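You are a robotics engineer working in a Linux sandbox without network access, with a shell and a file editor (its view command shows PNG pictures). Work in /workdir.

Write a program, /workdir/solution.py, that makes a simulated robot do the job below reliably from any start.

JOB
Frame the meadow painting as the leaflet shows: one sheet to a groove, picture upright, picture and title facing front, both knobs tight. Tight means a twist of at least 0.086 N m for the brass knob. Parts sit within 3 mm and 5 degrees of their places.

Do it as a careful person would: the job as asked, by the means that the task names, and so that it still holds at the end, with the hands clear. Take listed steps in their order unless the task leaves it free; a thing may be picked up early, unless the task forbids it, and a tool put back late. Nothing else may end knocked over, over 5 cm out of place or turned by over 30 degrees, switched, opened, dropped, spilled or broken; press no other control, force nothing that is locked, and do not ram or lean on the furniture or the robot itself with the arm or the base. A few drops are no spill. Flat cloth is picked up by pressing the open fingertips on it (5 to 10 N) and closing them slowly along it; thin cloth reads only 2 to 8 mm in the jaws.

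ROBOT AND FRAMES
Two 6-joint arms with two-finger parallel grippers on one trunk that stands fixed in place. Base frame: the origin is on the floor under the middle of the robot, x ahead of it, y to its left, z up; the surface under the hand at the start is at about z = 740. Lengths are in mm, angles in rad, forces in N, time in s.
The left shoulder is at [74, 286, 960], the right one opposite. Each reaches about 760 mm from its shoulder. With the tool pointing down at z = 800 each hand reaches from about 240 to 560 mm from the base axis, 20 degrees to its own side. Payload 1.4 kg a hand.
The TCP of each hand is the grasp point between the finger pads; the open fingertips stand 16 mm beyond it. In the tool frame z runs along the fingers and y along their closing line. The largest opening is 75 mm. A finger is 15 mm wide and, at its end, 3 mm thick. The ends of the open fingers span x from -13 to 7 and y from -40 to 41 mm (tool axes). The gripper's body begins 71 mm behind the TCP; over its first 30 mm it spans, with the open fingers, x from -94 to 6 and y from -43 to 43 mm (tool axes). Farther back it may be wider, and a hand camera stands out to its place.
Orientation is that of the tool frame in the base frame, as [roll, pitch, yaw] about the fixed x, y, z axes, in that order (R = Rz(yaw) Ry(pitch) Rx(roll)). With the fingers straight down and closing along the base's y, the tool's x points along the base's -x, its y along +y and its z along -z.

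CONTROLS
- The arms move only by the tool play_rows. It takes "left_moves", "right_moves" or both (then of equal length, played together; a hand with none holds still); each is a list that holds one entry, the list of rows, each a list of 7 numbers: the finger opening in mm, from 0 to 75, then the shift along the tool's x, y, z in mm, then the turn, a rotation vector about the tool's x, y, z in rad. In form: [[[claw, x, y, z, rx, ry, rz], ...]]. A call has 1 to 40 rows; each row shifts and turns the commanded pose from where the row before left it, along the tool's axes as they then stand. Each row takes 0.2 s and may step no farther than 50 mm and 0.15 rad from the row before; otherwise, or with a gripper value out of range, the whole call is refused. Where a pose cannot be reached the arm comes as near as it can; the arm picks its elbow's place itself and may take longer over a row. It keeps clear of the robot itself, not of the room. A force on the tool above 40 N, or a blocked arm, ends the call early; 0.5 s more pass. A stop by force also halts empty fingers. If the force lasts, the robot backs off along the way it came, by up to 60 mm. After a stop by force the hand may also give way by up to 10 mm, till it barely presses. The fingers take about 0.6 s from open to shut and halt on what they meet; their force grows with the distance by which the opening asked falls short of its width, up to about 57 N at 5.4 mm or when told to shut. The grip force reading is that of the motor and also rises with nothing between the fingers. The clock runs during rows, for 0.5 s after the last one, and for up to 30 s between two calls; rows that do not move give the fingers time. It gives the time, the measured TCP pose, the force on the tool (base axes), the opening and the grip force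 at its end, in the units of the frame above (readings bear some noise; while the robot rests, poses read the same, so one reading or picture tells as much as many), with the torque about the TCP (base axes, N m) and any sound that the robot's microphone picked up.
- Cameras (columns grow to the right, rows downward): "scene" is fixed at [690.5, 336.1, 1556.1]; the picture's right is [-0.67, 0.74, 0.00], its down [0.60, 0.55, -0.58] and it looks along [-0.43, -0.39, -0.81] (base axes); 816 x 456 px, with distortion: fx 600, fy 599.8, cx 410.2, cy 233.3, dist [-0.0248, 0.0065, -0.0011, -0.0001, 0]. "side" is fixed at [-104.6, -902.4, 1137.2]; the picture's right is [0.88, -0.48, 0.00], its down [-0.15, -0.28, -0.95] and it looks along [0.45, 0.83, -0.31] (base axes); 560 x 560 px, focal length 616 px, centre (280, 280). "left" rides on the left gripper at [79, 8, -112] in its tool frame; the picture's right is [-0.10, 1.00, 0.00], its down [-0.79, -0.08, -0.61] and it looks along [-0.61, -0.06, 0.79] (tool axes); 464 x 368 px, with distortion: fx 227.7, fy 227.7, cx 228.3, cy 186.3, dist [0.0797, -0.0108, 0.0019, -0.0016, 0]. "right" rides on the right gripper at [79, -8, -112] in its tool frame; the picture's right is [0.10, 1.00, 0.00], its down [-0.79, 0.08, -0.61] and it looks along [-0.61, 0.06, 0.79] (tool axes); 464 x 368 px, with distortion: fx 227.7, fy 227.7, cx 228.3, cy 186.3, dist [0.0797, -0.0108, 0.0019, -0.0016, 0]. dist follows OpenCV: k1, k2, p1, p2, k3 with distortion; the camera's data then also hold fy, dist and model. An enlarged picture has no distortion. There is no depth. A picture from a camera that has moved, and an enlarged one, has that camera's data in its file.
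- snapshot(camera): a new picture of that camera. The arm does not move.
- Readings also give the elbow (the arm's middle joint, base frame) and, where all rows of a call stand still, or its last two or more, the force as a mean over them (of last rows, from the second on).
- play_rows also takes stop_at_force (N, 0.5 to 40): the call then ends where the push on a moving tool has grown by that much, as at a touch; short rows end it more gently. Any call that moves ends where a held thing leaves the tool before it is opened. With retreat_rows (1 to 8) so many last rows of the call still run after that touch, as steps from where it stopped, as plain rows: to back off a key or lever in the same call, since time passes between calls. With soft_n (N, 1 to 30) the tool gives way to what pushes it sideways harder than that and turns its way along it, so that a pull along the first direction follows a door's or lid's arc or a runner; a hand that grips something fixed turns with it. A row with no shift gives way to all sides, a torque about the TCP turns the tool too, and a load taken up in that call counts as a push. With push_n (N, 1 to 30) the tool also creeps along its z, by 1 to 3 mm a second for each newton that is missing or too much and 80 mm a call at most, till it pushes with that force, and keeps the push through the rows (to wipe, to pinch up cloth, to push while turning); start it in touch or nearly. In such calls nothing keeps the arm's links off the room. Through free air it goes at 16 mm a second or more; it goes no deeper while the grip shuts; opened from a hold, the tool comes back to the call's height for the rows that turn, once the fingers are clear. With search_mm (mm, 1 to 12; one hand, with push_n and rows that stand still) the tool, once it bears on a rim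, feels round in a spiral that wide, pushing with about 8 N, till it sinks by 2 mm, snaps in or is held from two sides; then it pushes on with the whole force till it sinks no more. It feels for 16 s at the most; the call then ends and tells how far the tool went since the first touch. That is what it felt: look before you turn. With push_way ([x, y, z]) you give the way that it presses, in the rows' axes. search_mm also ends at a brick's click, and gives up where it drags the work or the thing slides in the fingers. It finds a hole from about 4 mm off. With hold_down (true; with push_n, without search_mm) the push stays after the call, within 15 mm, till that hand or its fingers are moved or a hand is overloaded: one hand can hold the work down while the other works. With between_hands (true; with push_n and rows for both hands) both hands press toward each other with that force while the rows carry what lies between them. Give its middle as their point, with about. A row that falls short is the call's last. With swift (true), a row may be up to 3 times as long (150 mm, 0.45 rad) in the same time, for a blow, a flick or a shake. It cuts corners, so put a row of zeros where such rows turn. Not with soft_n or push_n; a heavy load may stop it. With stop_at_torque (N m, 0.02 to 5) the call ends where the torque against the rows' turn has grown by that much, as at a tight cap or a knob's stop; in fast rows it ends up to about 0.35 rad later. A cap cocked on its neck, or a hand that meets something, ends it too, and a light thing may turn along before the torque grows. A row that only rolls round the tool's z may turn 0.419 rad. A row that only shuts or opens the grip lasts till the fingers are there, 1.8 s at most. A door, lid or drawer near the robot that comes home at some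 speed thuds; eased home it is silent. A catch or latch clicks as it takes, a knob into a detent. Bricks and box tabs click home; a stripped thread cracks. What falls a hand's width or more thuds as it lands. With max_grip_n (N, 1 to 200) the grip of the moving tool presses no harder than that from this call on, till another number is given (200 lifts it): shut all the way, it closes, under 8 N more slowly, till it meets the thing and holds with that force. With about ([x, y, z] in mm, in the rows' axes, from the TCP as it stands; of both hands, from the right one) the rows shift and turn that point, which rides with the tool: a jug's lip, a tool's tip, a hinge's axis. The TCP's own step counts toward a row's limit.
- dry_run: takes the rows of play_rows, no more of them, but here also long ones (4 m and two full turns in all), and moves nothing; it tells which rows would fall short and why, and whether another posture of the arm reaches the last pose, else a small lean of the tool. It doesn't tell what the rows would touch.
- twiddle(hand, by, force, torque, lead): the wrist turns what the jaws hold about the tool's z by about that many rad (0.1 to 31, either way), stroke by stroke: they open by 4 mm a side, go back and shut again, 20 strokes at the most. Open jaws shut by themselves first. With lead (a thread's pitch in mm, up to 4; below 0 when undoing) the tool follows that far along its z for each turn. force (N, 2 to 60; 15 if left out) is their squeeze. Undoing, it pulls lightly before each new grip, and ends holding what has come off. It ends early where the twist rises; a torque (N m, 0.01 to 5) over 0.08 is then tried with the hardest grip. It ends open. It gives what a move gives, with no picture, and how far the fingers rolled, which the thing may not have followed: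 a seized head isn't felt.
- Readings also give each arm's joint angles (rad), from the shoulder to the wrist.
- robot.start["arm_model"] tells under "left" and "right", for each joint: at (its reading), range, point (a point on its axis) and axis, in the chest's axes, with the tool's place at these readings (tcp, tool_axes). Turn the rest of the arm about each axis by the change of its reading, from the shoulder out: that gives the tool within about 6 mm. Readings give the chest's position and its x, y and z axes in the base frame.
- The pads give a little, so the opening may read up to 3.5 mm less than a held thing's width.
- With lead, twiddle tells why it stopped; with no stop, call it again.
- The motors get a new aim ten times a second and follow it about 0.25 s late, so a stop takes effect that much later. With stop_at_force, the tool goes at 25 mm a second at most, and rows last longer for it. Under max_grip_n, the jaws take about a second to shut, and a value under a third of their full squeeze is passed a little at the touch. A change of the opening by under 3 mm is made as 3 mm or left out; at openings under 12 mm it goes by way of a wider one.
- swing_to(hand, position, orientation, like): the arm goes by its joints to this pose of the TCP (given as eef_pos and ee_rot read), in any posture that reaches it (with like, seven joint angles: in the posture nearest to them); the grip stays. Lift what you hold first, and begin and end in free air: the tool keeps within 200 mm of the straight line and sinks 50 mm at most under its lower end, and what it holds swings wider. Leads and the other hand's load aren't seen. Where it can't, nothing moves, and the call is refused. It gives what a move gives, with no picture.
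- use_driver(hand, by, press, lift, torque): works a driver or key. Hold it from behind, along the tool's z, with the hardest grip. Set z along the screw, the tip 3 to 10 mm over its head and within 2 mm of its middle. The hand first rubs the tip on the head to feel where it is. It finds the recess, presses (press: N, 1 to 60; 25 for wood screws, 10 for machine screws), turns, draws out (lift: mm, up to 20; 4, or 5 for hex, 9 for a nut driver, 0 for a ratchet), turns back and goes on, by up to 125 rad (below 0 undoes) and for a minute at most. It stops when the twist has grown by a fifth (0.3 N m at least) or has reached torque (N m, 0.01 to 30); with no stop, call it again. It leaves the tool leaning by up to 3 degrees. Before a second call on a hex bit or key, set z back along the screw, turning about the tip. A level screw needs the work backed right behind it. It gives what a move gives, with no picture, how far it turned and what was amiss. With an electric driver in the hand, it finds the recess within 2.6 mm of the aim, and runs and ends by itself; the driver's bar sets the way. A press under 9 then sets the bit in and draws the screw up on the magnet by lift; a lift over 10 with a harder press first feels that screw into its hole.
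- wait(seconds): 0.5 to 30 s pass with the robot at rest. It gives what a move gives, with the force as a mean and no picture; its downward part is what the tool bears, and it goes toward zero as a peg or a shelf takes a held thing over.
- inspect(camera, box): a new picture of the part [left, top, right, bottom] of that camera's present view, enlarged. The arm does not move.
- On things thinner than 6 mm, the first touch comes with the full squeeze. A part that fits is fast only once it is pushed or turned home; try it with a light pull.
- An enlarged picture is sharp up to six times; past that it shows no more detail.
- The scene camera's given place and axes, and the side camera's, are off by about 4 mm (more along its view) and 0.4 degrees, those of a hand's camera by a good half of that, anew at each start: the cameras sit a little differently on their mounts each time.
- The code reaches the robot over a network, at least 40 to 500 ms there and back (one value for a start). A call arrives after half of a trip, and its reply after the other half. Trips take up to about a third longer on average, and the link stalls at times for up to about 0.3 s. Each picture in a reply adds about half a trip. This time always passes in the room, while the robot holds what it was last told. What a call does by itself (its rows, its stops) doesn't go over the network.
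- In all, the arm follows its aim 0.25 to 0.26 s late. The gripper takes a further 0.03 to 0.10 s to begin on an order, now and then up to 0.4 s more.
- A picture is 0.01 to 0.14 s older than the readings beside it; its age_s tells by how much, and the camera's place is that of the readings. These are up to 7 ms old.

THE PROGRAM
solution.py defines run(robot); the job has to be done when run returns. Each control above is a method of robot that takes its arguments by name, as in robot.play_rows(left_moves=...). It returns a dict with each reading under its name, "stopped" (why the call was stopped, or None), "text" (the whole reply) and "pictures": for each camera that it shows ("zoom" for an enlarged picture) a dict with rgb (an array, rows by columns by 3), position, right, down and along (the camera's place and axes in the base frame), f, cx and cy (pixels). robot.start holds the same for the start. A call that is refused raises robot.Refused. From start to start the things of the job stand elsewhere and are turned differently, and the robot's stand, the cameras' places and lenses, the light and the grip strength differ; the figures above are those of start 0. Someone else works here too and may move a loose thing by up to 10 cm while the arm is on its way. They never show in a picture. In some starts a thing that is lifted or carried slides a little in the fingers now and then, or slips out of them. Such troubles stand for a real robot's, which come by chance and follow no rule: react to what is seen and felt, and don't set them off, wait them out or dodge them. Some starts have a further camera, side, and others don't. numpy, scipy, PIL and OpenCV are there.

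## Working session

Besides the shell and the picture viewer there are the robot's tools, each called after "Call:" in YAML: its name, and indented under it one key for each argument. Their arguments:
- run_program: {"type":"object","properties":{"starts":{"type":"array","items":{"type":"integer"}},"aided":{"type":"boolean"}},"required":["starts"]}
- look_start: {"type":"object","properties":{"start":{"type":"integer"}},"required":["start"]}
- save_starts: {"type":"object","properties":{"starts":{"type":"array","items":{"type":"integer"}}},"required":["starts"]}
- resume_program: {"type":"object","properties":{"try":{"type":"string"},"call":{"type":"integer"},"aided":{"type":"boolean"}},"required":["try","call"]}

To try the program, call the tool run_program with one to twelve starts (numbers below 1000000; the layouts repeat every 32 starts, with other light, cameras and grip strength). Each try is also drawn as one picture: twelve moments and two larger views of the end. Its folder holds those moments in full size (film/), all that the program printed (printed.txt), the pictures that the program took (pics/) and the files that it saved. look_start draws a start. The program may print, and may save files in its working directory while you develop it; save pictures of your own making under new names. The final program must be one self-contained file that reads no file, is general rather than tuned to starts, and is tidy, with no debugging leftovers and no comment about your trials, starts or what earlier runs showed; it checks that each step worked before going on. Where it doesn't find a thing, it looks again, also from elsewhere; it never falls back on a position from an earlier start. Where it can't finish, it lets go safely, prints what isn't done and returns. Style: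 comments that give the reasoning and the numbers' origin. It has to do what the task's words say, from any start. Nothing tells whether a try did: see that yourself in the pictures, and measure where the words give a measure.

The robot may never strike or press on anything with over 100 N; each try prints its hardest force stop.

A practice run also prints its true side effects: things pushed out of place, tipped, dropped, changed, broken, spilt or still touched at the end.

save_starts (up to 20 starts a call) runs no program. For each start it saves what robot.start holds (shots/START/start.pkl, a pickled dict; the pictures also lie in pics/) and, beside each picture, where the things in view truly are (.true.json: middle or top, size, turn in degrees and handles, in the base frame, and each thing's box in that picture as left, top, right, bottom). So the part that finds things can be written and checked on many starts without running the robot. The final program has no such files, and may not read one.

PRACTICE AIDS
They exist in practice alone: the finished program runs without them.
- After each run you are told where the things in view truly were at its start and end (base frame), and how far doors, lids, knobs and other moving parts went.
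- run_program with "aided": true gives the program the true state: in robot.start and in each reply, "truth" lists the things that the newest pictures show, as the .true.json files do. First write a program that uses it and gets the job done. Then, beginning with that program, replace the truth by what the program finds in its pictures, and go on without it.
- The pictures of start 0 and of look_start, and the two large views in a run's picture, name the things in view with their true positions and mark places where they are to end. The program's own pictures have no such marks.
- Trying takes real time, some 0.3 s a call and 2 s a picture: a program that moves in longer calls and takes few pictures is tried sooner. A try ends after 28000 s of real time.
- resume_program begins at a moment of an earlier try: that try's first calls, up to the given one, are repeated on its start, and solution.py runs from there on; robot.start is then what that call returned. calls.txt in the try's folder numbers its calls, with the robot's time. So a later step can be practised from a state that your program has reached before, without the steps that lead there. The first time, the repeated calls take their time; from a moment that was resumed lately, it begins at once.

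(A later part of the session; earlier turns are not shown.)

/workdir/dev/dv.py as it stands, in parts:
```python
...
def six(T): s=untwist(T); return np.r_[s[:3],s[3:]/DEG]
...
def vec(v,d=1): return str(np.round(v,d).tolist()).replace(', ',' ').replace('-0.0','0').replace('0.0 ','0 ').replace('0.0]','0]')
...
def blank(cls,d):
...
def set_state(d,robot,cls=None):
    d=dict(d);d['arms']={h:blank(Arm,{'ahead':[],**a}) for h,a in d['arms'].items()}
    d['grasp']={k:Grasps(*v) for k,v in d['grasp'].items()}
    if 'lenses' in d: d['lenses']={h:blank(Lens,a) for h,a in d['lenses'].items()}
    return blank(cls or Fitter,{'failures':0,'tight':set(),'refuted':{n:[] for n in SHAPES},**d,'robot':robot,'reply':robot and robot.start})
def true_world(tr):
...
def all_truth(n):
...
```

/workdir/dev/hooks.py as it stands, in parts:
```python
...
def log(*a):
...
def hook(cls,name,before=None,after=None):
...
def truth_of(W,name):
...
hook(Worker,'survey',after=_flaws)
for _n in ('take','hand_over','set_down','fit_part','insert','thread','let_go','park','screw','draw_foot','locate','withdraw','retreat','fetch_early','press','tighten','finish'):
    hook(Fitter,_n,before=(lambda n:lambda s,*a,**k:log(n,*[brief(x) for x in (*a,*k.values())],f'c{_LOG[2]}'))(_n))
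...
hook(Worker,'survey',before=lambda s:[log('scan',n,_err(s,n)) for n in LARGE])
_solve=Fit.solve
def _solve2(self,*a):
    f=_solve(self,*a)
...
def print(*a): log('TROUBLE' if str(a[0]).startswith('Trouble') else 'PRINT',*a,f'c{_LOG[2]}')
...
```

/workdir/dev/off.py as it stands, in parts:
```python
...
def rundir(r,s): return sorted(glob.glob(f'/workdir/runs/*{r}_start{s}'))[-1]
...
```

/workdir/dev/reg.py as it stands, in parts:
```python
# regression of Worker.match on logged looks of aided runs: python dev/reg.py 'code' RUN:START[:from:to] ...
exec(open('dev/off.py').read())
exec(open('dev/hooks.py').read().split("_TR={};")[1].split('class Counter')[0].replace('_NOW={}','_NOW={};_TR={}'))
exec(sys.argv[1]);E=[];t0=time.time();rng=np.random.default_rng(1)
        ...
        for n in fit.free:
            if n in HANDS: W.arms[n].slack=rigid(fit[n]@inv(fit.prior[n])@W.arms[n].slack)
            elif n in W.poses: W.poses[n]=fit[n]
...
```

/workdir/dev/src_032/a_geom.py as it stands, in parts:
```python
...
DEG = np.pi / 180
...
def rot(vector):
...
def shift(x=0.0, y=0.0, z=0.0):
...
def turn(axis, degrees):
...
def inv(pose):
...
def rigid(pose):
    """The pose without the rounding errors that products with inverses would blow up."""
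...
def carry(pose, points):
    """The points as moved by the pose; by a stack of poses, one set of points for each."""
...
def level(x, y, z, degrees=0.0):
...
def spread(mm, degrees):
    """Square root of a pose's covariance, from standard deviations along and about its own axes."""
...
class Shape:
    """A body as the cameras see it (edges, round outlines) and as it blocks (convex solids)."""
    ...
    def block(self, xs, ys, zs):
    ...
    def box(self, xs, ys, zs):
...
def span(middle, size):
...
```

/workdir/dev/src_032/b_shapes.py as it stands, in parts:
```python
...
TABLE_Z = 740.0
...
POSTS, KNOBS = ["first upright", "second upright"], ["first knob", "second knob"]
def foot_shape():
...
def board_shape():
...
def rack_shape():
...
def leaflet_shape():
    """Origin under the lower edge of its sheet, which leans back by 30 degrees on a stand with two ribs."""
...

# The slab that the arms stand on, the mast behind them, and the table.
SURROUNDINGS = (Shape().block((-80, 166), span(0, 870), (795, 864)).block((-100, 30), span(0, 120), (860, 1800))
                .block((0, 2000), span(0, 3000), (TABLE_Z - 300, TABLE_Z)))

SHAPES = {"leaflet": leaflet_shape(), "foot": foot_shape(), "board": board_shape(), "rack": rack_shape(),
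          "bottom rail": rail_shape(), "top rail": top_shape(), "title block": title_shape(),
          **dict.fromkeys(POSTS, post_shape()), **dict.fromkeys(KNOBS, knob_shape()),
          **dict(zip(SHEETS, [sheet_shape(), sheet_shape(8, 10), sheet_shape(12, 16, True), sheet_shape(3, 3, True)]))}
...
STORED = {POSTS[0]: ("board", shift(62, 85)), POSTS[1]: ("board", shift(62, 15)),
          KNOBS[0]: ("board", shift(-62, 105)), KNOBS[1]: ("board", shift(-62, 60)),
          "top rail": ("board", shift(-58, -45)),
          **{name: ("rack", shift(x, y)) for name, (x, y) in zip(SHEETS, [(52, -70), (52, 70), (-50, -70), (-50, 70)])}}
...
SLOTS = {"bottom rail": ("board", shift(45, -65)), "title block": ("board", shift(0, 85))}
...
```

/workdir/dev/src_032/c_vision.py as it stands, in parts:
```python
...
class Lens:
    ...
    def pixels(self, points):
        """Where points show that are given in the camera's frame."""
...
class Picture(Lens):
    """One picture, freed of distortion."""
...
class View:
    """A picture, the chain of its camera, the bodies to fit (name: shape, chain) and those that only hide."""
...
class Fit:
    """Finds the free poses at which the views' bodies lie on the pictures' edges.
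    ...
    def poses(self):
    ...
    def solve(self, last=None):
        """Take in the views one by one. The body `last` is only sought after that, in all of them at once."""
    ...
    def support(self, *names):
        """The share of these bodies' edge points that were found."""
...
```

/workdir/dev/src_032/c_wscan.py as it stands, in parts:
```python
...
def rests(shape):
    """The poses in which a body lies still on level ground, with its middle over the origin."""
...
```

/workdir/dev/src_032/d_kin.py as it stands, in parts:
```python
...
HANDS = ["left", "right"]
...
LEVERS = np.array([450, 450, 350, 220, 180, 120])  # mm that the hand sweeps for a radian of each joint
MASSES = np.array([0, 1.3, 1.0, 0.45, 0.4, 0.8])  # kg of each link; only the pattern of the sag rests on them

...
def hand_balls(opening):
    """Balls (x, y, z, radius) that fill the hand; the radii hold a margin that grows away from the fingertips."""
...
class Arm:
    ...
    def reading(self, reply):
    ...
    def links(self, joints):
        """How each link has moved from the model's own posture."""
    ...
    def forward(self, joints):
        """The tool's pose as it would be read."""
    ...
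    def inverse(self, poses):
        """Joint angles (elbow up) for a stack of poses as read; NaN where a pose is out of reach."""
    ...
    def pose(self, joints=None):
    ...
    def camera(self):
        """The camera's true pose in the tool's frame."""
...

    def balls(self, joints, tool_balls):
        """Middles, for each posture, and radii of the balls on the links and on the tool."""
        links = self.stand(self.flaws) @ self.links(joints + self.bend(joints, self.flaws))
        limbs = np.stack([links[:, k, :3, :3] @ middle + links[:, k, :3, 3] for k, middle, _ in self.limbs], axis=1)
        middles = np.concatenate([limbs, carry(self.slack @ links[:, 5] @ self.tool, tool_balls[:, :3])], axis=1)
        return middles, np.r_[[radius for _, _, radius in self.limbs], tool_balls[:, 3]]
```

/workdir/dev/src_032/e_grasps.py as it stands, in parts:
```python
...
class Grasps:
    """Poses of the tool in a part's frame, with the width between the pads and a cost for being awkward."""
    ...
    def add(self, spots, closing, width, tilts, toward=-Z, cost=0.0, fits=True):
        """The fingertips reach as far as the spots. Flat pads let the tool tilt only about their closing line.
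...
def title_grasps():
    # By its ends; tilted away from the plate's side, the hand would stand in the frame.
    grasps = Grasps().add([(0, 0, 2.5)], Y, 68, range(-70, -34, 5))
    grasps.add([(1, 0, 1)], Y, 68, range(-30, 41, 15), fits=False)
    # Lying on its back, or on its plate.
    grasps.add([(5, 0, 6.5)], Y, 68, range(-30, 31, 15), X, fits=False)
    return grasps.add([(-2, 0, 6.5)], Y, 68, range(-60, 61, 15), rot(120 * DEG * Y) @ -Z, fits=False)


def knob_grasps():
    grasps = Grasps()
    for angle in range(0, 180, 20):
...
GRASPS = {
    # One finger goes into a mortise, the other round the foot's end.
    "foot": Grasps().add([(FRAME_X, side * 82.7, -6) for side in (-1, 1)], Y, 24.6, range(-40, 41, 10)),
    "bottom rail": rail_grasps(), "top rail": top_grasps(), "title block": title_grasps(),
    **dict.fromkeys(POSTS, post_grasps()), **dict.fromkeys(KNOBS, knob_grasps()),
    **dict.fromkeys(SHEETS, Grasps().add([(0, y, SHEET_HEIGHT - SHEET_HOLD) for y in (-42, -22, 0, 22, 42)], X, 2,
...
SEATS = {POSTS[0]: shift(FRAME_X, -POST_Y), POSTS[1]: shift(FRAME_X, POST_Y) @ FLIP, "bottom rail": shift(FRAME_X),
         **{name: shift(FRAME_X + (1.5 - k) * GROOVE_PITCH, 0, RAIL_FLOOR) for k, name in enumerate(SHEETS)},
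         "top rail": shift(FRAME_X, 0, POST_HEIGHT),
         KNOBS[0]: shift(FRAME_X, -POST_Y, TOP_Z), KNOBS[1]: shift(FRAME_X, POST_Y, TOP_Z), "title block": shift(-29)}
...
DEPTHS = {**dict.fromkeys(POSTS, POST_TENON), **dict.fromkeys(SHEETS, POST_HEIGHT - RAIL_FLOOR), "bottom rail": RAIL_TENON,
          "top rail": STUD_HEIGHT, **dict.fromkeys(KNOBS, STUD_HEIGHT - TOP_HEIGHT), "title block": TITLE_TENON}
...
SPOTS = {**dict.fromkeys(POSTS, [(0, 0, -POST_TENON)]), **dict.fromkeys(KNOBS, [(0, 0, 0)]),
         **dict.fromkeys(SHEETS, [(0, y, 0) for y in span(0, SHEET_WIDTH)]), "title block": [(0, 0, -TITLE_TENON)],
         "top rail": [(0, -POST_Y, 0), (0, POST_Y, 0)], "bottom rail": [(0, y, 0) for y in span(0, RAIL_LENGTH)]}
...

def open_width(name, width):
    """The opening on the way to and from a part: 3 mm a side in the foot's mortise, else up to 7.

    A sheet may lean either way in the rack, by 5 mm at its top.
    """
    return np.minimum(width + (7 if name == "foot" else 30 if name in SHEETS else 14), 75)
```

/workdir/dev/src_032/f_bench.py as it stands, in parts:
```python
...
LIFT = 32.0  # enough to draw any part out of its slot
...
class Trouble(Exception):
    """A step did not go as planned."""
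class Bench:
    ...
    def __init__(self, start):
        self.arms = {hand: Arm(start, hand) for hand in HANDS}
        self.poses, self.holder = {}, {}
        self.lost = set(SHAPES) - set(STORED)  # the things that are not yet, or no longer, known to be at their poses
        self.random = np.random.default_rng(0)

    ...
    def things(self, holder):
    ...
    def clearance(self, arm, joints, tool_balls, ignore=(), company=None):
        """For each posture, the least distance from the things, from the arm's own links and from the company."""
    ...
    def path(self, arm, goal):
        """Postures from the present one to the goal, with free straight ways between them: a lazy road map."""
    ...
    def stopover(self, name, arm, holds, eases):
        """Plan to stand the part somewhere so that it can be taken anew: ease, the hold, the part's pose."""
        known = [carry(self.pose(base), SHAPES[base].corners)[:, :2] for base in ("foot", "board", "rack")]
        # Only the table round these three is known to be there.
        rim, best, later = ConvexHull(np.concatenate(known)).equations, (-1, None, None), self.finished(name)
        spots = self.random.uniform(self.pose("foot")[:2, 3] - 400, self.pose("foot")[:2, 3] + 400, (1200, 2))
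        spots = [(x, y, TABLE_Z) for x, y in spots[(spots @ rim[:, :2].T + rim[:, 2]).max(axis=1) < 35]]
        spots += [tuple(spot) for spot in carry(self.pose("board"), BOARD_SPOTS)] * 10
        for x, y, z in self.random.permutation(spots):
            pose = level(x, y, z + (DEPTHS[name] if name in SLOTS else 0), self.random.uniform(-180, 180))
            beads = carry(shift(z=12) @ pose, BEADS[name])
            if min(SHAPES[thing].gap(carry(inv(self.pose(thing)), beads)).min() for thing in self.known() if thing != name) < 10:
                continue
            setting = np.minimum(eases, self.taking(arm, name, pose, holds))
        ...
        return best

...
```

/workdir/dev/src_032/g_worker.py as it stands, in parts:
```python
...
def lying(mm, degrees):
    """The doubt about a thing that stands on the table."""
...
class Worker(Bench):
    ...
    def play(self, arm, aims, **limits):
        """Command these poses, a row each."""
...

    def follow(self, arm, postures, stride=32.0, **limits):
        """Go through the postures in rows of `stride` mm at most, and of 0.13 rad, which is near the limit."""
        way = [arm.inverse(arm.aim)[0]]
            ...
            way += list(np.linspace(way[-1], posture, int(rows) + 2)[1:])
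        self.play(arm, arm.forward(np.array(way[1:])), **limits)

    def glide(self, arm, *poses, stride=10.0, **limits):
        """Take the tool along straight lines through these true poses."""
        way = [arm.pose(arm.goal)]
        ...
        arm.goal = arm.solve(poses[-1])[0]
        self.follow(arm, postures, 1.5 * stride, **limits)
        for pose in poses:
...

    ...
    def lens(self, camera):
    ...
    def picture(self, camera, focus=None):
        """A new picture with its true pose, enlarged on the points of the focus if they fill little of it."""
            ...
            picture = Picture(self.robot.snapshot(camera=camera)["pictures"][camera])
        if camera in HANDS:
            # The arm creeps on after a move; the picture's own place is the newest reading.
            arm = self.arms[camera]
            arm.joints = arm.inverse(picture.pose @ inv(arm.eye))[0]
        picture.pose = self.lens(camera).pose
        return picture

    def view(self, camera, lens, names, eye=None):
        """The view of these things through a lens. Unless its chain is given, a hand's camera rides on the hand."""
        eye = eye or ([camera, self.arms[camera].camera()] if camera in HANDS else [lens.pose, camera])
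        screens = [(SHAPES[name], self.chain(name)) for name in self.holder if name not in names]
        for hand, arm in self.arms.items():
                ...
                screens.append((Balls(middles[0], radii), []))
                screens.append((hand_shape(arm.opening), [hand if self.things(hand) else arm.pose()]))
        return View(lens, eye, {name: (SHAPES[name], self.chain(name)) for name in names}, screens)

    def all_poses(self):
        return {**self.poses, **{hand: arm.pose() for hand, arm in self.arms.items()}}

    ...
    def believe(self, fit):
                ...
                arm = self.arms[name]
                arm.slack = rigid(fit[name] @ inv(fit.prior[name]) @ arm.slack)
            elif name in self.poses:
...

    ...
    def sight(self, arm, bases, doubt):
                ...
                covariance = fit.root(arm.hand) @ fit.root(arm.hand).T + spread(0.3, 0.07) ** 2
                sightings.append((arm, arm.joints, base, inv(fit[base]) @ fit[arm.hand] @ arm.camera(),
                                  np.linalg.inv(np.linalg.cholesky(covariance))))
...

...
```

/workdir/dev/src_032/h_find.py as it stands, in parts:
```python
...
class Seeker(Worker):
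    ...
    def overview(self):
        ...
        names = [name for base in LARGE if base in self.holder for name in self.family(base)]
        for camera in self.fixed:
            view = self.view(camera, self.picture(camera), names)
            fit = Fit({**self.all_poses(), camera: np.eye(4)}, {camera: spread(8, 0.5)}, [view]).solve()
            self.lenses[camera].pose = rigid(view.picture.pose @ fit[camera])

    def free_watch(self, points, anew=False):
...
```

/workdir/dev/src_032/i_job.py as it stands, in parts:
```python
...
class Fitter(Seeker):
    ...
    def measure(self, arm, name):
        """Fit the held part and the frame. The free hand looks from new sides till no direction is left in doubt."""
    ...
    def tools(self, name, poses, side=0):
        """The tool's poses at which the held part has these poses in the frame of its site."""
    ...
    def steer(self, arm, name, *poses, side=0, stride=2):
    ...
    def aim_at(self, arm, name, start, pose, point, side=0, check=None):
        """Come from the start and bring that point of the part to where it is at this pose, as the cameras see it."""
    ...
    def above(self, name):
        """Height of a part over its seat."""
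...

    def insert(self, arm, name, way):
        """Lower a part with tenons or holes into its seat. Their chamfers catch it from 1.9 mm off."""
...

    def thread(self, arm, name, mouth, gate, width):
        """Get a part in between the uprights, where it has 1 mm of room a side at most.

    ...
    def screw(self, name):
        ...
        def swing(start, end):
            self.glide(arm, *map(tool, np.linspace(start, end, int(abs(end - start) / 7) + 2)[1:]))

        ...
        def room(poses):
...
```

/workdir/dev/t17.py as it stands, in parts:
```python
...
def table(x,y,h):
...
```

```bash
cd /workdir; cat > /tmp/e1.py <<'EOF'
import sys;sys.path.insert(0,'dev');from sub import sub
# still rows
sub('g_worker.py','''    def follow(self, arm, postures, stride=32.0, **limits):
        """Go through the postures in rows of `stride` mm at most, and of 0.13 rad, which is near the limit."""''',
'''    def follow(self, arm, postures, stride=32.0, rest=2):
        """Go through the postures in rows of `stride` mm at most, and of 0.13 rad, which is near the limit.

        The arm creeps on by up to a millimetre after a move, so the readings only hold after some rows of rest.
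        """''')
sub('g_worker.py','''        self.play(arm, arm.forward(np.array(way[1:])), **limits)

    def glide(self, arm, *poses, stride=10.0, **limits):
        """Take the tool along straight lines through these true poses."""''','''        self.play(arm, arm.forward(np.array(way[1:] + way[-1:] * rest)))

    def glide(self, arm, *poses, stride=10.0, strain=0.0, rest=2):
        """Take the tool along straight lines through these true poses, with the joints commanded on by the strain."""''')
sub('g_worker.py','self.follow(arm, postures, 1.5 * stride, **limits)','self.follow(arm, postures + strain, 1.5 * stride, rest)')
sub('g_worker.py','''        if camera in HANDS:
            # The arm creeps on after a move; the picture's own place is the newest reading.
            arm = self.arms[camera]
            arm.joints = arm.inverse(picture.pose @ inv(arm.eye))[0]
        picture.pose = self.lens(camera).pose
''','''        picture.pose = lens.pose
''')
# per-view hand pose
sub('g_worker.py','''    def view(self, camera, lens, names, eye=None):
        """The view of these things through a lens. Unless its chain is given, a hand's camera rides on the hand."""
        eye = eye or ([camera, self.arms[camera].camera()] if camera in HANDS else [lens.pose, camera])
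        screens = [(SHAPES[name], self.chain(name)) for name in self.holder if name not in names]''',
'''    def links(self, name):
        """The chain of a thing or a hand for a view. An arm may slip between views, so each keeps its present pose."""
        chain = self.chain(name)
        return [self.arms[chain[0]].pose(), *chain] if chain[0] in HANDS else chain

    def view(self, camera, lens, names, eye=None):
        """The view of these things through a lens. Unless its chain is given, a hand's camera rides on the hand."""
        eye = eye or ([*self.links(camera), self.arms[camera].camera()] if camera in HANDS else [lens.pose, camera])
        screens = [(SHAPES[name], self.links(name)) for name in self.holder if name not in names]''')
sub('g_worker.py','''[hand if self.things(hand) else arm.pose()]))
        return View(lens, eye, {name: (SHAPES[name], self.chain(name)) for name in names}, screens)

    def all_poses(self):
        return {**self.poses, **{hand: arm.pose() for hand, arm in self.arms.items()}}''','''self.links(hand) if self.things(hand) else [arm.pose()]))
        return View(lens, eye, {name: (SHAPES[name], self.links(name)) for name in names}, screens)

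    def all_poses(self):
        """The poses that the chains name; for a hand, that is its error."""
        return {**self.poses, **dict.fromkeys(HANDS, np.eye(4))}''')
sub('g_worker.py','arm.slack = rigid(fit[name] @ inv(fit.prior[name]) @ arm.slack)','arm.slack = rigid(arm.pose() @ fit[name] @ inv(arm.pose()) @ arm.slack)')
sub('g_worker.py','inv(fit[base]) @ fit[arm.hand] @ arm.camera(),','inv(fit[base]) @ arm.pose() @ fit[arm.hand] @ arm.camera(),')
# strain
sub('d_kin.py','''MASSES = np.array(''','''STIFFNESS = np.array([80, 80, 80, 10, 10, 10])  # N m for a radian that a joint is held off its command
MASSES = np.array(''')
sub('d_kin.py','''    def balls(self, joints, tool_balls):''','''    def strain(self, point, force):
        """How far the joints have to be commanded past their present angles for that point of the tool to exert a force."""
        moves = carry(self.forward(self.joints + 1e-3 * np.eye(6)), [point])[:, 0] - carry(self.forward(self.joints), point)
        return moves @ force / STIFFNESS  # mm for a thousandth of a radian are metres for a radian

    def balls(self, joints, tool_balls):''')
s=open('dev/src/i_job.py').read()
a=s.index('    def insert(self');b=s.index('    def thread(self')
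s=s[:a]+'''    def wiggle(self, arm, name, pose, radius):
        """Bear down with 3 N on a part that is stuck at this pose, and work it round in a circle."""
        # A command that simply lay deeper would push the part aside by more than half as much as down.
        strain = arm.strain(carry(self.poses[name], np.mean(SPOTS[name], axis=0)), -3 * Z)
        circle = [shift(*rot(k * Z) @ X * radius) @ pose for k in range(7)]
        self.glide(arm, *self.tools(name, [pose, *circle, pose]), stride=2, strain=strain)

    def insert(self, arm, name, way):
        """Lower a part with tenons or holes into its seat. Their chamfers catch it from 1.9 mm off."""
        depth, seat = DEPTHS[name], shift(z=SEATS[name][2, 3] - way[-1][2, 3]) @ way[-1]

        def make_sure(engaged):
            # A part that is in after all would lift the frame, so it takes a look to say that it is not.
            if self.above(name) > depth - engaged:
                self.measure(arm, name)
            if self.above(name) > depth - engaged:
                raise Trouble(f"the {name} did not go in")

        self.aim_at(arm, name, shift(z=depth + 10) @ seat, shift(z=depth + 3) @ seat, np.mean(SPOTS[name], axis=0))
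        self.steer(arm, name, shift(z=depth - 4.5) @ seat)
        for radius in (2.5, 5):
            if self.above(name) > depth - 2.5:
                self.wiggle(arm, name, shift(z=depth - 1.5) @ seat, radius)
        make_sure(1.7)
        if name not in KNOBS:
            self.steer(arm, name, shift(z=-2) @ seat, stride=2.5)
            if self.above(name) > 1:
                self.wiggle(arm, name, shift(z=-1) @ seat, 2)
            make_sure(4.5)  # from there on it cannot topple
        self.steer(arm, name, shift(z=-1) @ way[-1])

'''+s[b:]
s=s.replace("int(abs(end - start) / 7) + 2)[1:]))","int(abs(end - start) / 7) + 2)[1:]), rest=0)")
open('dev/src/i_job.py','w').write(s)
s=open('dev/reg.py').read()
s=s.replace("rigid(fit[n]@inv(fit.prior[n])@W.arms[n].slack)","rigid(W.arms[n].pose()@fit[n]@inv(W.arms[n].pose())@W.arms[n].slack)")
open('dev/reg.py','w').write(s)
s=open('dev/hooks.py').read()
s=s.replace("'press','tighten','finish')","'press','wiggle','finish')")
open('dev/hooks.py','w').write(s)
EOF
python /tmp/e1.py; grep -n "limits" dev/src/*.py; . dev/env; python dev/reg.py 'pass' 032:1:100:135 032:14:100:140 2>&1 | cut -c1-220
```

```text
dev/src/g_worker.py:34:    def play(self, arm, aims, **limits):
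dev/src/g_worker.py:43:            self.note(self.robot.play_rows(**{arm.hand + "_moves": [rows]}, **limits))
dev/src/g_worker.py:149:    def set_claw(self, arm, opening, **limits):
dev/src/g_worker.py:151:        self.play(arm, [arm.aim, arm.aim], **limits)
032:1:100:135 117 err[-3.5 6.1 -1.7] tilt1/14 title:379/0.58 foot:379/0.95 u1:30/0.70 u2:81/0.74 bottom:205/0.73 title[-5.5 3.7 0.2 -0.1 -1.0 -0.5] foot[1.4 0.5 0 0 0 0]
032:1:100:135 118 err[-3.1 2.5 -1.8] tilt1/14 title:405/0.50 foot:525/0.90 u1:38/0.88 u2:90/0.76 bottom:237/0.76 title[-4.4 0.1 0 0.1 1.1 -0.1] foot[1.3 0.3 0 0 0 -0.3]
032:1:100:135 119 err[-2.1 2.5 -3.0] tilt2/14 title:433/0.45 foot:693/0.88 u1:38/0.88 u2:113/0.81 bottom:223/0.69 title[-3.3 0.1 -1.3 0 -2.1 -0.4] foot[1.3 0.4 0 0 0 -0.3]
032:1:100:135 120 err[-2.9 2.7 -1.5] tilt1/13 title:340/0.52 foot:398/0.86 u1:41/0.62 u2:138/0.88 bottom:185/0.61 title[0.4 0.1 1.7 0 -0.6 -0.3] foot[0.3 0 0 0 0 0.1]
032:1:100:135 121 err[-3.4 3.1 -1.5] tilt1/13 title:437/0.52 foot:554/0.85 u1:58/0.92 u2:157/0.89 bottom:123/0.60 title[0.2 1.0 1.7 0 -0.5 -0.8] foot[0.2 1.0 0 0 0 0.2]
032:1:100:135 122 err[-2.6 2.7 -1.0] tilt1/12 title:486/0.48 foot:727/0.86 u1:39/0.58 u2:181/0.90 bottom:278/0.75 title[0.5 0 1.7 0 -0.8 -0.2] foot[0.1 0.3 0 0 0 0]
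032:1:100:135 123 err[7.1 -0.1 -2.3] tilt0/2 title:331/0.61 foot:437/0.93 u1:15/0.94 u2:95/0.90 bottom:67/0.77 title[8.3 0.5 -2.1 0 -0.3 -0.2] foot[0.5 0 0 0 0 0.1]
032:14:100:140 101 err[-2.2 -0.6 -0.1] tilt0/0 k2:56/0.92 top:53/0.82 k2[-0.1 0.1 -1.1 0 -0.1 0] foot[0.3 -0.3 0 0 0 0]
032:14:100:140 102 err[-2.3 0.4 -0.3] tilt0/0 k2:59/0.95 top:48/0.80 k2[-0.1 0 -1.2 0.1 -0.1 0] foot[-0.2 -1.0 0 0 0 0]
032:14:100:140 104 err[-2.4 0.3 -0.2] tilt0/0 k2:57/0.90 top:54/0.76 k2[0 0 0 0 0 0] foot[0.3 0.2 0 0 0 -0.1]
032:14:100:140 105 err[-5.8 -0.8 -0.2] tilt1/1 k2:47/0.80 top:68/0.93 k2[0.3 -0.8 0 0.9 0 0] foot[3.8 1.6 0 0 0 -0.3]
032:14:100:140 106 err[-6.8 -1.8 -0.1] tilt1/1 k2:50/0.82 top:70/0.92 k2[0 0 0.1 0 0 0] foot[0.6 0.5 0 0 0 0]
43 median [0.  0.3 0.3] rms [1.28 1.02 1.03] 54s
```

```bash
cd /workdir; . dev/env; ls runs/032_start0/state* runs/032_start7/state* runs/032_start3/state* | tr '\n' ' '; cat > /tmp/t1.py <<'EOF'
exec(open('dev/off.py').read())
def st(r,s,c): return set_state(pickle.load(open(f'{rundir(r,s)}/state_{c}.pkl','rb'))[0],None)
W=st('032',0,1032);n='title block'
print(six(W.pose(n)),'foot',six(W.pose('foot')))
G=GRASPS[n]
for h,a in W.arms.items():
    pose=W.pose(n)
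    steps=[shift(z=LIFT)@pose@G.tools,pose@G.tools,pose@G.tools@shift(z=-32)]
    J=a.solve(np.concatenate(steps)).reshape(3,-1,6);room=a.room(J).min(0)
    gap=W.clearance(a,np.nan_to_num(J.reshape(-1,6)),hand_balls(75),[n]).reshape(3,-1)
    for k in range(len(room)):
        if room[k]>-.05: print(h,k,vec(G.tools[k][:3,2],2),vec(G.tools[k][:3,0],2),round(room[k],2),gap[:,k].round(1))
EOF
python /tmp/t1.py; grep -n -E "title|fetch" runs/032_start0/trace.txt | head -12 | cut -c1-200
```

```text
runs/032_start0/state_1032.pkl runs/032_start0/state_1034.pkl runs/032_start0/state_1036.pkl runs/032_start0/state_1038.pkl runs/032_start0/state_1040.pkl runs/032_start0/state_171.pkl runs/032_start0/state_208.pkl runs/032_start0/state_246.pkl runs/032_start0/state_307.pkl runs/032_start0/state_361.pkl runs/032_start0/state_408.pkl runs/032_start0/state_451.pkl runs/032_start0/state_505.pkl runs/032_start0/state_537.pkl runs/032_start0/state_750.pkl runs/032_start0/state_783.pkl runs/032_start3/state_298.pkl runs/032_start3/state_332.pkl runs/032_start3/state_355.pkl runs/032_start3/state_393.pkl runs/032_start3/state_445.pkl runs/032_start3/state_568.pkl runs/032_start3/state_570.pkl runs/032_start3/state_572.pkl runs/032_start3/state_574.pkl runs/032_start7/state_136.pkl runs/032_start7/state_170.pkl runs/032_start7/state_205.pkl runs/032_start7/state_289.pkl runs/032_start7/state_344.pkl runs/032_start7/state_387.pkl runs/032_start7/state_430.pkl runs/032_start7/state_487.pkl runs/032_start7/state_524.pkl runs/032_start7/state_665.pkl runs/032_start7/state_810.pkl runs/032_start7/state_873.pkl runs/032_start7/state_875.pkl runs/032_start7/state_877.pkl runs/032_start7/state_879.pkl [ 187.89 -121.92  749.06    0.46    0.35  -40.6 ] foot [ 433.61 -133.54  762.      0.      0.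      0.15]
left 0 [0.94 0 -0.34] [-0.34 0 -0.94] 0.41 [-54.7 -57.6 -53.8]
left 1 [0.91 0 -0.42] [-0.42 0 -0.91] 0.6 [-50.4 -52.4 -50.9]
left 2 [0.87 0 -0.5] [-0.5 0 -0.87] 0.67 [-46.  -52.9 -53.1]
left 3 [0.82 0 -0.57] [-0.57 0 -0.82] 0.74 [-48.3 -47.8 -49.6]
left 4 [0.77 0 -0.64] [-0.64 0 -0.77] 0.8 [-49.5 -51.  -48. ]
left 5 [0.71 0 -0.71] [-0.71 0 -0.71] 0.87 [-56.6 -53.9 -50.3]
left 6 [0.64 0 -0.77] [-0.77 0 -0.64] 0.93 [-48.9 -52.4 -56.2]
left 7 [0.57 0 -0.82] [-0.82 0 -0.57] 1.0 [-39.5 -51.3 -43.8]
left 16 [0.5 0 -0.87] [-0.87 0 -0.5] 1.06 [-36.  -56.7 -44.4]
left 17 [0.26 0 -0.97] [-0.97 0 -0.26] 0.9 [-27.9 -35.  -33.2]
left 18 [0 0 -1.0] [-1.0 0 0] 0.49 [-19.6 -20.8 -19.5]
left 29 [0.97 0 -0.26] [-0.26 0 -0.97] 0.18 [-47.6 -68.8 -63.6]
left 30 [0.87 0 -0.5] [-0.5 0 -0.87] 0.67 [-48.9 -51.8 -46.9]
right 7 [0.57 0 -0.82] [-0.82 0 -0.57] 0.0 [-39.5 -51.3 -43.8]
right 8 [0.94 0 -0.34] [0.34 0 0.94] 0.27 [-59.6 -73.3 -82.1]
right 9 [0.91 0 -0.42] [0.42 0 0.91] 0.36 [-70.2 -68.8 -57.9]
right 10 [0.87 0 -0.5] [0.5 0 0.87] 0.45 [-70.1 -54.1 -70.4]
right 11 [0.82 0 -0.57] [0.57 0 0.82] 0.53 [-79.  -69.5 -70.3]
right 12 [0.77 0 -0.64] [0.64 0 0.77] 0.61 [-67.4 -65.5 -79.9]
right 13 [0.71 0 -0.71] [0.71 0 0.71] 0.69 [-53.3 -81.4 -62.4]
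right 14 [0.64 0 -0.77] [0.77 0 0.64] 0.75 [-50.1 -65.6 -52.6]
right 15 [0.57 0 -0.82] [0.82 0 0.57] 0.81 [-52.6 -66.2 -55.3]
right 16 [0.5 0 -0.87] [-0.87 0 -0.5] 0.1 [-36.  -56.7 -44.4]
right 17 [0.26 0 -0.97] [-0.97 0 -0.26] 0.37 [-27.9 -35.1 -33.3]
right 18 [0 0 -1.0] [-1.0 0 0] 0.5 [-19.6 -20.9 -19.5]
right 19 [-0.26 0 -0.97] [-0.97 0 0.26] 0.55 [-8.9 -7.9 -3.1]
right 20 [-0.5 0 -0.87] [-0.87 0 0.5] 0.65 [-7.4 -0.4  3.4]
right 21 [0.5 0 -0.87] [0.87 0 0.5] 0.76 [-53.  -59.  -50.2]
right 22 [0.26 0 -0.97] [0.97 0 0.26] 0.62 [-47.4 -54.7 -46.4]
right 23 [0 0 -1.0] [1.0 0 0] 0.53 [-41.5 -48.9 -41.5]
right 24 [-0.26 0 -0.97] [0.97 0 -0.26] 0.48 [-32.9 -45.8 -30.2]
right 25 [-0.5 0 -0.87] [0.87 0 -0.5] 0.2 [-25.7 -34.3 -17.7]
right 34 [0.97 0 -0.26] [0.26 0 0.97] 0.16 [-79.7 -72.2 -63.9]
right 35 [0.87 0 -0.5] [0.5 0 0.87] 0.44 [-68.  -51.2 -67.4]
right 36 [-0.87 0 -0.5] [-0.5 0 0.87] 0.58 [ -8.7 -40.7 -24.9]
right 37 [-0.97 0 -0.26] [-0.26 0 0.97] 0.28 [-51.1 -83.1 -76. ]
116:locate title block c96
131:  confirm title block False [445.0 628.0 748.0 0 0 -30] -> [445. 628. 752.] h-30 lean0 truth ([203.0, -118.0, 752.0], -40.0, 0) None c125
132:  confirm title block False [459.0 655.0 748.0 0 0 -29.0] -> [459. 655. 752.] h-29 lean0 truth ([203.0, -118.0, 752.0], -40.0, 0) None c127
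133:  confirm title block False [429.0 600 748.0 0 0 -30] -> [429. 600. 752.] h-30 lean0 truth ([203.0, -118.0, 752.0], -40.0, 0) None c129
143:  confirm title block False [233.0 16.0 748.0 0 0 2.0] -> [260.  -3. 752.] h-1 lean0 truth ([203.0, -118.0, 752.0], -40.0, 0) None c131
144:  L006 confirm title:97/0.49 title[0.1 -0.2 0.1 0.3 0.2 -0.3]
170:  confirm title block True [188.0 -122.0 748.0 0 0 -43.0] -> [ 188. -122.  753.] h-41 lean1 truth ([203.0, -118.0, 752.0], -40.0, 0) None c159
171:  L007 confirm title:154/0.99 title[-0.3 0.2 -0.1 -0.4 0.8 0.5]
181:fetch_early title block c171
682:STATE title block call 1032 cpu254
683:TROUBLE Trouble: there is no way to take the title block. c1032
688:STATE title block call 1034 cpu254
```

View /workdir/start0/pics/000_scene.png

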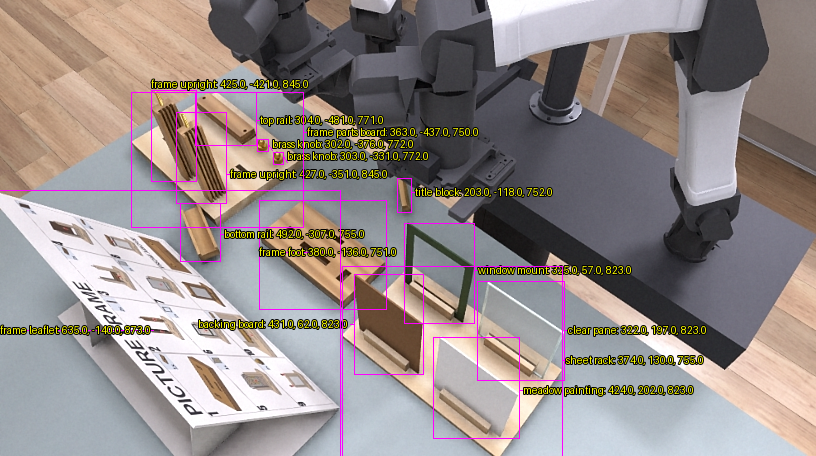

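```bash
cd /workdir; . dev/env; grep -h "confirm title block True" runs/03[12]_start*/trace.txt | sed -E 's/.*-> //' | cut -c1-80; cat > /tmp/t2.py <<'EOF'
exec(open('dev/off.py').read())
def st(r,s,c): return set_state(pickle.load(open(f'{rundir(r,s)}/state_{c}.pkl','rb'))[0],None)
ims=[]
for s,c in((0,171),(7,136),(3,298),(8,158)):
    W=st('032',s,c);S=pickle.load(open(f'shots/{s}/start.pkl','rb'))
    for cam in ('scene',):
        P=Picture(S['pictures'][cam]);P.pose=W.lenses[cam].pose;k=3
        im=cv2.resize(P.rgb,None,fx=k,fy=k,interpolation=cv2.INTER_CUBIC)
        for x,col in((166,(255,0,0)),(150,(0,255,0))):
            for z in(796,860):
                u=(P.pixels(carry(inv(P.pose),np.array([(x,-434,z),(x,434,z),(-80,434,z)],float)))+.5)*k-.5
                cv2.polylines(im,[u.round().astype(np.int32)],False,col,1)
        c0=((P.pixels(carry(inv(P.pose),np.array([(160,330,830.)])))[0])*k).astype(int)
        im=np.pad(im,((300,300),(300,300),(0,0)));ims.append(im[c0[1]+300-170:c0[1]+300+170,c0[0]+300-250:c0[0]+300+250])
cv2.imwrite('m0.png',np.vstack([np.hstack(ims[:2]),np.hstack(ims[2:])])[...,::-1])
print([six(p).round() for p in rests(SHAPES['title block'])])
EOF
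python /tmp/t2.py
```

```text
[ 290. -133.  752.] h-100 lean0 truth ([294.0, -136.0, 752.0], 260.0, 0) None c1
[ 321. -139.  752.] h20 lean0 truth ([309.0, -135.0, 752.0], 20.0, 0) None c122
[552.  87. 753.] h-14 lean1 truth ([549.0, 79.0, 752.0], -15.0, 0) None c124
[ 188. -122.  753.] h-41 lean1 truth ([203.0, -118.0, 752.0], -40.0, 0) None c15
[ 284. -204.  752.] h-12 lean0 truth ([287.0, -208.0, 752.0], -12.0, 0) None c12
[ 433. -260.  773.] h-38 lean1 truth ([435.0, -262.0, 773.0], -39.0, 0) None c92
[319.  -9. 752.] h43 lean1 truth ([333.0, -8.0, 752.0], 44.0, 0) None c199
[314. 135. 754.] h-64 lean0 truth ([324.0, 136.0, 752.0], -64.0, 0) None c1088
[ 305. -263.  752.] h100 lean4 truth ([305.0, -262.0, 752.0], 100.0, 0) None c28
[239.   7. 752.] h-71 lean1 truth ([248.0, 7.0, 752.0], -71.0, 0) None c124
[436. 300. 759.] h-0 lean6 truth ([256.0, 170.0, 748.0], -71.0, 90) None c871
[ 261. -218.  753.] h68 lean0 truth ([270.0, -220.0, 752.0], 67.0, 0) None c124
[array([   3.,   -0.,    8.,   -0., -120.,   -0.]), array([-0., -0.,  8., -0.,  0.,  0.]), array([-4., -0.,  8., -0., 90.,  0.])]
```

View /workdir/m0.png

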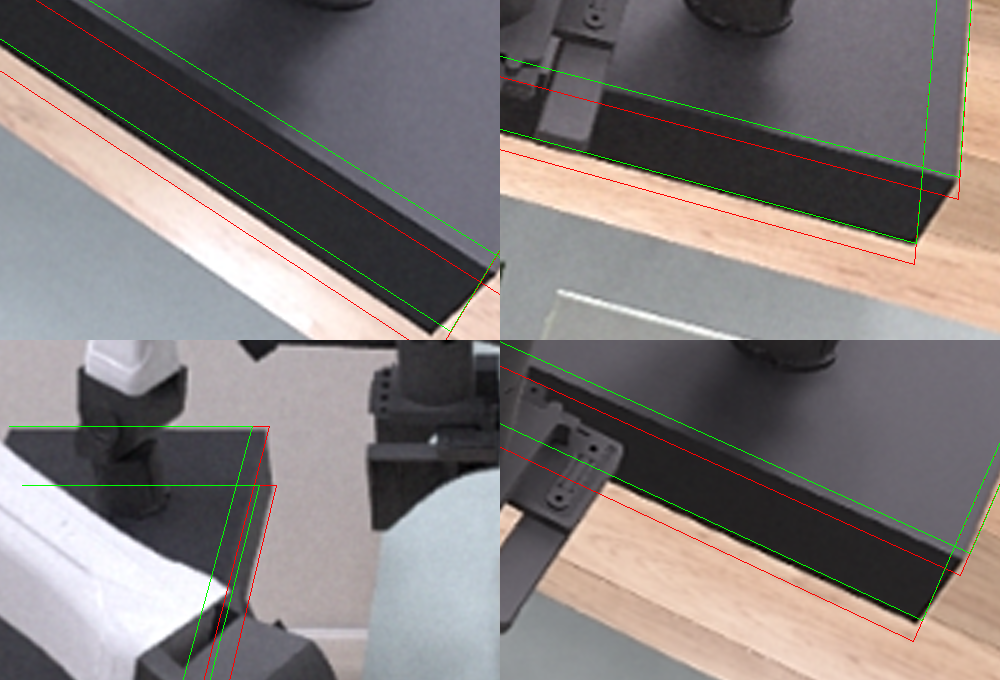

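```bash
cd /workdir; grep -n "SURROUNDINGS\|SMALL\|RELAYS" dev/src/*.py dev/*.py | grep -v "^dev/t[0-9_]" | cut -c1-170; sed -n 42,62p dev/dv.py; sed -n 115,146p dev/src/a_geom.py; sed -n 205,235p dev/src/a_geom.py
```

```text
dev/src/b_shapes.py:110:SURROUNDINGS = (Shape().block((-80, 166), span(0, 870), (795, 864)).block((-100, 30), span(0, 120), (860, 1800))
dev/src/e_grasps.py:89:RELAYS = {**dict.fromkeys(POSTS, Grasps().add([(0, 3, 12)], X, 32, range(-60, 61, 30), Z, fits=False)),
dev/src/e_grasps.py:92:SMALL = KNOBS + ["title block"]  # too small for two hands
dev/src/f_bench.py:72:        gaps = [SURROUNDINGS.gap(middles[:, outer]) - radii[outer]]
dev/src/f_bench.py:185:        taker, grasps, best = self.other(giver), (RELAYS if relay else GRASPS)[name], (-1, None, None, None)
dev/src/f_bench.py:261:        changes = [self.meeting, functools.partial(self.meeting, relay=True) if name in RELAYS else self.stopover]
dev/src/f_bench.py:262:        for change in changes[name in SMALL:]:
dev/src/i_job.py:483:        for relay in [False] * (name not in SMALL) + [True] * bool(name in RELAYS and hold.fits[0]):
dev/src/i_job.py:487:        if max(ease for ease, _ in plans) < GOOD - 0.15 and name not in RELAYS:
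def true_world(tr):
    t={}
    for x in tr: t.setdefault(x['name'],[]).append(x)
    P=dict(foot=tpose(t['frame foot'][0],11),board=tpose(t['frame parts board'][0],11),rack=tpose(t['sheet rack'][0],-6))
    for n,(b,T) in STORED.items(): P[n]=P[b]@T
    return P
def all_truth(n):
    t={}
    for f in glob.glob(f'shots/{n}/pics/*.true.json'):
        for x in json.load(open(f))['things']: t[(x['name'],tuple(x['centre']))]=x
    return list(t.values())
def truth_bench(B,tr):
    t={x['name']:x for x in tr};P=true_world(tr);flat=spread((3,3,0),(0,0,1))
    for n in('foot','board','rack'): B.put(n,P[n])
    for n,(b,T) in STORED.items(): B.put(n,T,b)
    if 'frame leaflet' in t: L=tpose(t['frame leaflet']);L[2,3]=740;B.put('leaflet',L@shift(-96.5))
    else: B.put('leaflet',level(P['foot'][0,3]+110,P['foot'][1,3],740))
    for n in('bottom rail','title block'):
        if n in t: B.put(n,tpose(t[n])@turn(Y,t[n]['tilt'])@shift(z=-5 if n[0]=='b' else -4))
    return B
import glob
class Shape:
    """A body as the cameras see it (edges, round outlines) and as it blocks (convex solids)."""

    def __init__(self):
        self.edges, self.rods, self.balls, self.solids, self.corners = [], [], [], [], np.zeros((0, 3))
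        self.opaque = self.solids

    def bound(self):
        middle = (self.corners.min(axis=0) + self.corners.max(axis=0)) / 2
        return Balls(middle[None], np.linalg.norm(self.corners - middle, axis=1).max())

    def solid(self, points):
        hull = ConvexHull(points)
        self.solids.append(np.unique(hull.equations.round(6), axis=0))
        self.corners = np.r_[self.corners, np.asarray(points, float)[hull.vertices]]
        return self

    def join(self, other, pose):
        """Take in the straight edges and the solids of another body that has this pose."""
        self.edges += list(carry(pose, other.edges))
        self.solids += [planes @ inv(pose) for planes in other.solids]
        self.corners = np.r_[self.corners, carry(pose, other.corners)]
        return self

    def line(self, *points):
        self.edges += [(a, b) for a, b in zip(points, points[1:])]
        return self

    def block(self, xs, ys, zs):
        return self.solid(list(itertools.product(xs, ys, zs)))

    def hides(self, points, eye, grow=-0.15):
        """Which of the points lie behind this body for the eye (all in the body's frame)."""
        hidden, near = np.zeros(len(points), bool), self.bound.hides(points, eye, 1)
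        points = points[near].T
        for planes in self.opaque if near.any() else ():
            outside = planes[:, :3] @ points + planes[:, 3:] - grow
            rate = planes[:, :3] @ (eye[:, None] - points)
            cut = -outside / np.where(np.abs(rate) < 1e-9, 1e-9, rate)
            enter = np.where(rate <= -1e-9, cut, 0).max(axis=0)
            leave = np.where(rate > -1e-9, cut, 1).min(axis=0)
            hidden[near] |= (leave > np.maximum(enter, 0)) & (enter < 1)
        return hidden

    def gap(self, points):
        """Distance of each point from this body (a lower bound; below 0 inside)."""
        beyond = points - np.clip(points, self.corners.min(axis=0), self.corners.max(axis=0))
        gap = np.sqrt(np.einsum("...k,...k->...", beyond, beyond))
        near = gap < 60
        faces = np.min([(p[:, :3] @ points[near].T + p[:, 3:]).max(axis=0) for p in self.solids], axis=0)
        gap[near] = np.where(gap[near] > 0, np.maximum(gap[near], faces), faces)
        return gap

    def beads(self, spacing=12):
        """Points on the corners and along the edges."""
        runs = [np.linspace(a, b, int(np.linalg.norm(np.subtract(a, b)) / spacing) + 2) for a, b in self.edges]
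        points = np.concatenate([self.corners] + runs)
        return points[np.unique(np.round(points / 5), axis=0, return_index=True)[1]]


def span(middle, size):
    return middle - size / 2, middle + size / 2
```

```bash
cd /workdir; cat > /tmp/e2.py <<'EOF'
import sys;sys.path.insert(0,'dev');from sub import sub
sub('b_shapes.py','''# The slab that the arms stand on, the mast behind them, and the table.
SURROUNDINGS = (Shape().block((-80, 166), span(0, 870), (795, 864)).block((-100, 30), span(0, 120), (860, 1800))
                .block((0, 2000), span(0, 3000), (TABLE_Z - 300, TABLE_Z)))

SHAPES = {"leaflet": leaflet_shape(), "foot": foot_shape(), "board": board_shape(), "rack": rack_shape(),
''','''# The robot's mast, and the table.
SURROUNDINGS = Shape().block((-100, 30), span(0, 120), (860, 1800)).block((0, 2000), span(0, 3000), (0, TABLE_Z))

SHAPES = {"slab": Shape().box((-80, 164), span(0, 868), (796, 860)),  # the arms stand on it
          "leaflet": leaflet_shape(), "foot": foot_shape(), "board": board_shape(), "rack": rack_shape(),
''')
sub('f_bench.py','''        self.poses, self.holder = {}, {}
        self.lost = set(SHAPES) - set(STORED)  #''','''        self.poses, self.holder = {"slab": np.eye(4)}, {"slab": None}
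        self.lost = set(SHAPES) - {"slab", *STORED}  #''')
sub('h_find.py','''        for camera in self.fixed:
            view = self.view(camera, self.picture(camera), names)
            fit = Fit({**self.all_poses(), camera: np.eye(4)}, {camera: spread(8, 0.5)}, [view]).solve()
            self.lenses[camera].pose = rigid(view.picture.pose @ fit[camera])
''','''        views = []
        for camera in self.fixed:
            picture = self.picture(camera)
            fit = Fit({**self.all_poses(), camera: np.eye(4)}, {camera: spread(8, 0.5)}, [self.view(camera, picture, names)])
            self.lenses[camera].pose = rigid(picture.pose @ fit.solve()[camera])
            views.append(self.view(camera, picture, ["slab"], [self.lenses[camera].pose]))
        # All places count from the arms' joints, and these sit up to 15 mm off on their slab.
        self.poses["slab"] = Fit({**self.all_poses(), "slab": np.eye(4)}, {"slab": lying(8, 0.3)}, views).solve()["slab"]
''')
sub('e_grasps.py','''    grasps = Grasps().add([(0, 0, 2.5)], Y, 68, range(-70, -34, 5))
    grasps.add([(1, 0, 1)], Y, 68, range(-30, 41, 15), fits=False)
    # Lying on its back, or on its plate.
    grasps.add([(5, 0, 6.5)], Y, 68, range(-30, 31, 15), X, fits=False)
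    return grasps.add([(-2, 0, 6.5)], Y, 68, range(-60, 61, 15), rot(120 * DEG * Y) @ -Z, fits=False)
''','''    grasps = Grasps().add([(0, 0, 2.5)], Y, 68, range(-70, -34, 5))
    grasps.add([(1, 0, 1)], Y, 68, range(-30, 61, 15), fits=False)
    # Lying on its back, or on its plate.
    grasps.add([(-3, 0, 2.5)], Y, 68, range(-70, -44, 5), cost=0.5).add([(5, 0, 6.5)], Y, 68, range(-60, 61, 15), X, fits=False)
    grasps.add([(-2, 0, 6.5)], Y, 68, range(-60, 61, 15), rot(120 * DEG * Y) @ -Z, fits=False)
    # Across, where there is no room at its ends. Only the strip below the plate is parallel to the back.
    grasps.add([(0, y, -3) for y in (-22, 0, 22)], X, 16, range(-60, 61, 15), cost=2, fits=False)
    return grasps.add([(5.5, y, 4) for y in (-12, 12)], Z, 24, range(-60, 61, 15), X, cost=2, fits=False)
''')
sub('e_grasps.py','''def open_width(name, width):''','''def stands(name):
    """The poses in which a part may be set down at the origin: upright, unless it is tall, or on its back."""
    poses = [turn(X, 90) if name in POSTS else np.eye(4)] + [turn(Y, 90)] * (name in POSTS or name in SLOTS)
    return [shift(z=max(-carry(pose, SHAPES[name].corners)[:, 2].min(), 0)) @ pose for pose in poses]


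def open_width(name, width):''')
sub('f_bench.py','''        for x, y, z in self.random.permutation(spots):
            pose = level(x, y, z + (DEPTHS[name] if name in SLOTS else 0), self.random.uniform(-180, 180))
''','''        for spot, stand in zip(self.random.permutation(spots), itertools.cycle(stands(name))):
            pose = level(*spot, self.random.uniform(-180, 180)) @ stand
''')
s=open('dev/dv.py').read()
s=s.replace("    return blank(cls or Fitter,","    d['poses'].setdefault('slab',np.eye(4));d['holder'].setdefault('slab',None)\n    return blank(cls or Fitter,")
open('dev/dv.py','w').write(s)
s=open('dev/hooks.py').read()
s=s.replace("_solve=Fit.solve\n","hook(Seeker,'overview',after=lambda s,r:log('  slab',six(s.poses['slab']),'foot-truth',truth_of(s,'foot')[1] and truth_of(s,'foot')[0]-truth_of(s,'foot')[1]['centre']))\n_solve=Fit.solve\n")
open('dev/hooks.py','w').write(s)
EOF
python /tmp/e2.py; . dev/env; cat > /tmp/t3.py <<'EOF'
exec(open('dev/off.py').read())
def st(r,s,c): return set_state(pickle.load(open(f'{rundir(r,s)}/state_{c}.pkl','rb'))[0],None)
for r,s in[('032',k) for k in(0,7,3,8,14,1)]+[('031',k) for k in(13,4,2,3)]:
    c=min(int(f.split('_')[-1][:-4]) for f in glob.glob(rundir(r,s)+'/state_*'))
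    W=st(r,s,c);S=pickle.load(open(f'shots/{s}/start.pkl','rb'));views=[]
    for h,a in W.arms.items(): a.joints=a.inverse(a.reading(S))[0];a.opening=75
    for cam in W.fixed:
        P=Picture(S['pictures'][cam]);views.append(W.view(cam,P,['slab'],[W.lenses[cam].pose]))
    f=Fit({**W.all_poses(),'slab':np.eye(4)},{'slab':lying(8,.3)},views).solve()
    T=true_world(all_truth(s))
    print(r,s,W.fixed,six(f['slab']).round(1),f.count,round(f.support('slab'),2),'rack off',(W.pose('rack')-T['rack'])[:2,3].round(),'board',(W.pose('board')-T['board'])[:2,3].round())
EOF
python /tmp/t3.py
```

```text
032 0 ['scene', 'side'] [-12.9  -1.3   0.    0.    0.   -0.8] {'slab': 260} 0.72 rack off [-11.  -4.] board [-21.  -7.]
032 7 ['scene', 'side'] [-9.8 -1.6  0.   0.   0.   0.3] {'slab': 260} 0.83 rack off [-10.   2.] board [-7.  1.]
032 3 ['scene', 'side'] [-1.2 -1.7  0.   0.   0.   0. ] {'slab': 251} 0.89 rack off [ 1. -2.] board [-0. -2.]
032 8 ['scene', 'side'] [-9.  -2.1  0.   0.   0.   0.1] {'slab': 194} 0.92 rack off [-9.  0.] board [-7.  1.]
032 14 ['scene', 'side'] [-12.5  -1.9   0.    0.    0.   -0.1] {'slab': 223} 0.83 rack off [-9.  1.] board [-13.  -2.]
032 1 ['scene', 'side'] [-2.9 -3.   0.   0.   0.  -0.2] {'slab': 216} 0.78 rack off [-3.  4.] board [-2.  1.]
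031 13 ['scene', 'side'] [-4.7  2.5  0.   0.   0.  -0.1] {'slab': 222} 0.94 rack off [-4.  3.] board [-4.  2.]
031 4 ['scene', 'side'] [4.4 2.3 0.  0.  0.  0.5] {'slab': 250} 0.68 rack off [1. 7.] board [7. 8.]
031 2 ['scene', 'side'] [13.9  0.1  0.   0.   0.  -0.3] {'slab': 291} 0.73 rack off [15. -3.] board [11. -5.]Traceback (most recent call last):
  File "/tmp/t3.py", line 4, in <module>
    c=min(int(f.split('_')[-1][:-4]) for f in glob.glob(rundir(r,s)+'/state_*'))
ValueError: min() iterable argument is empty
```

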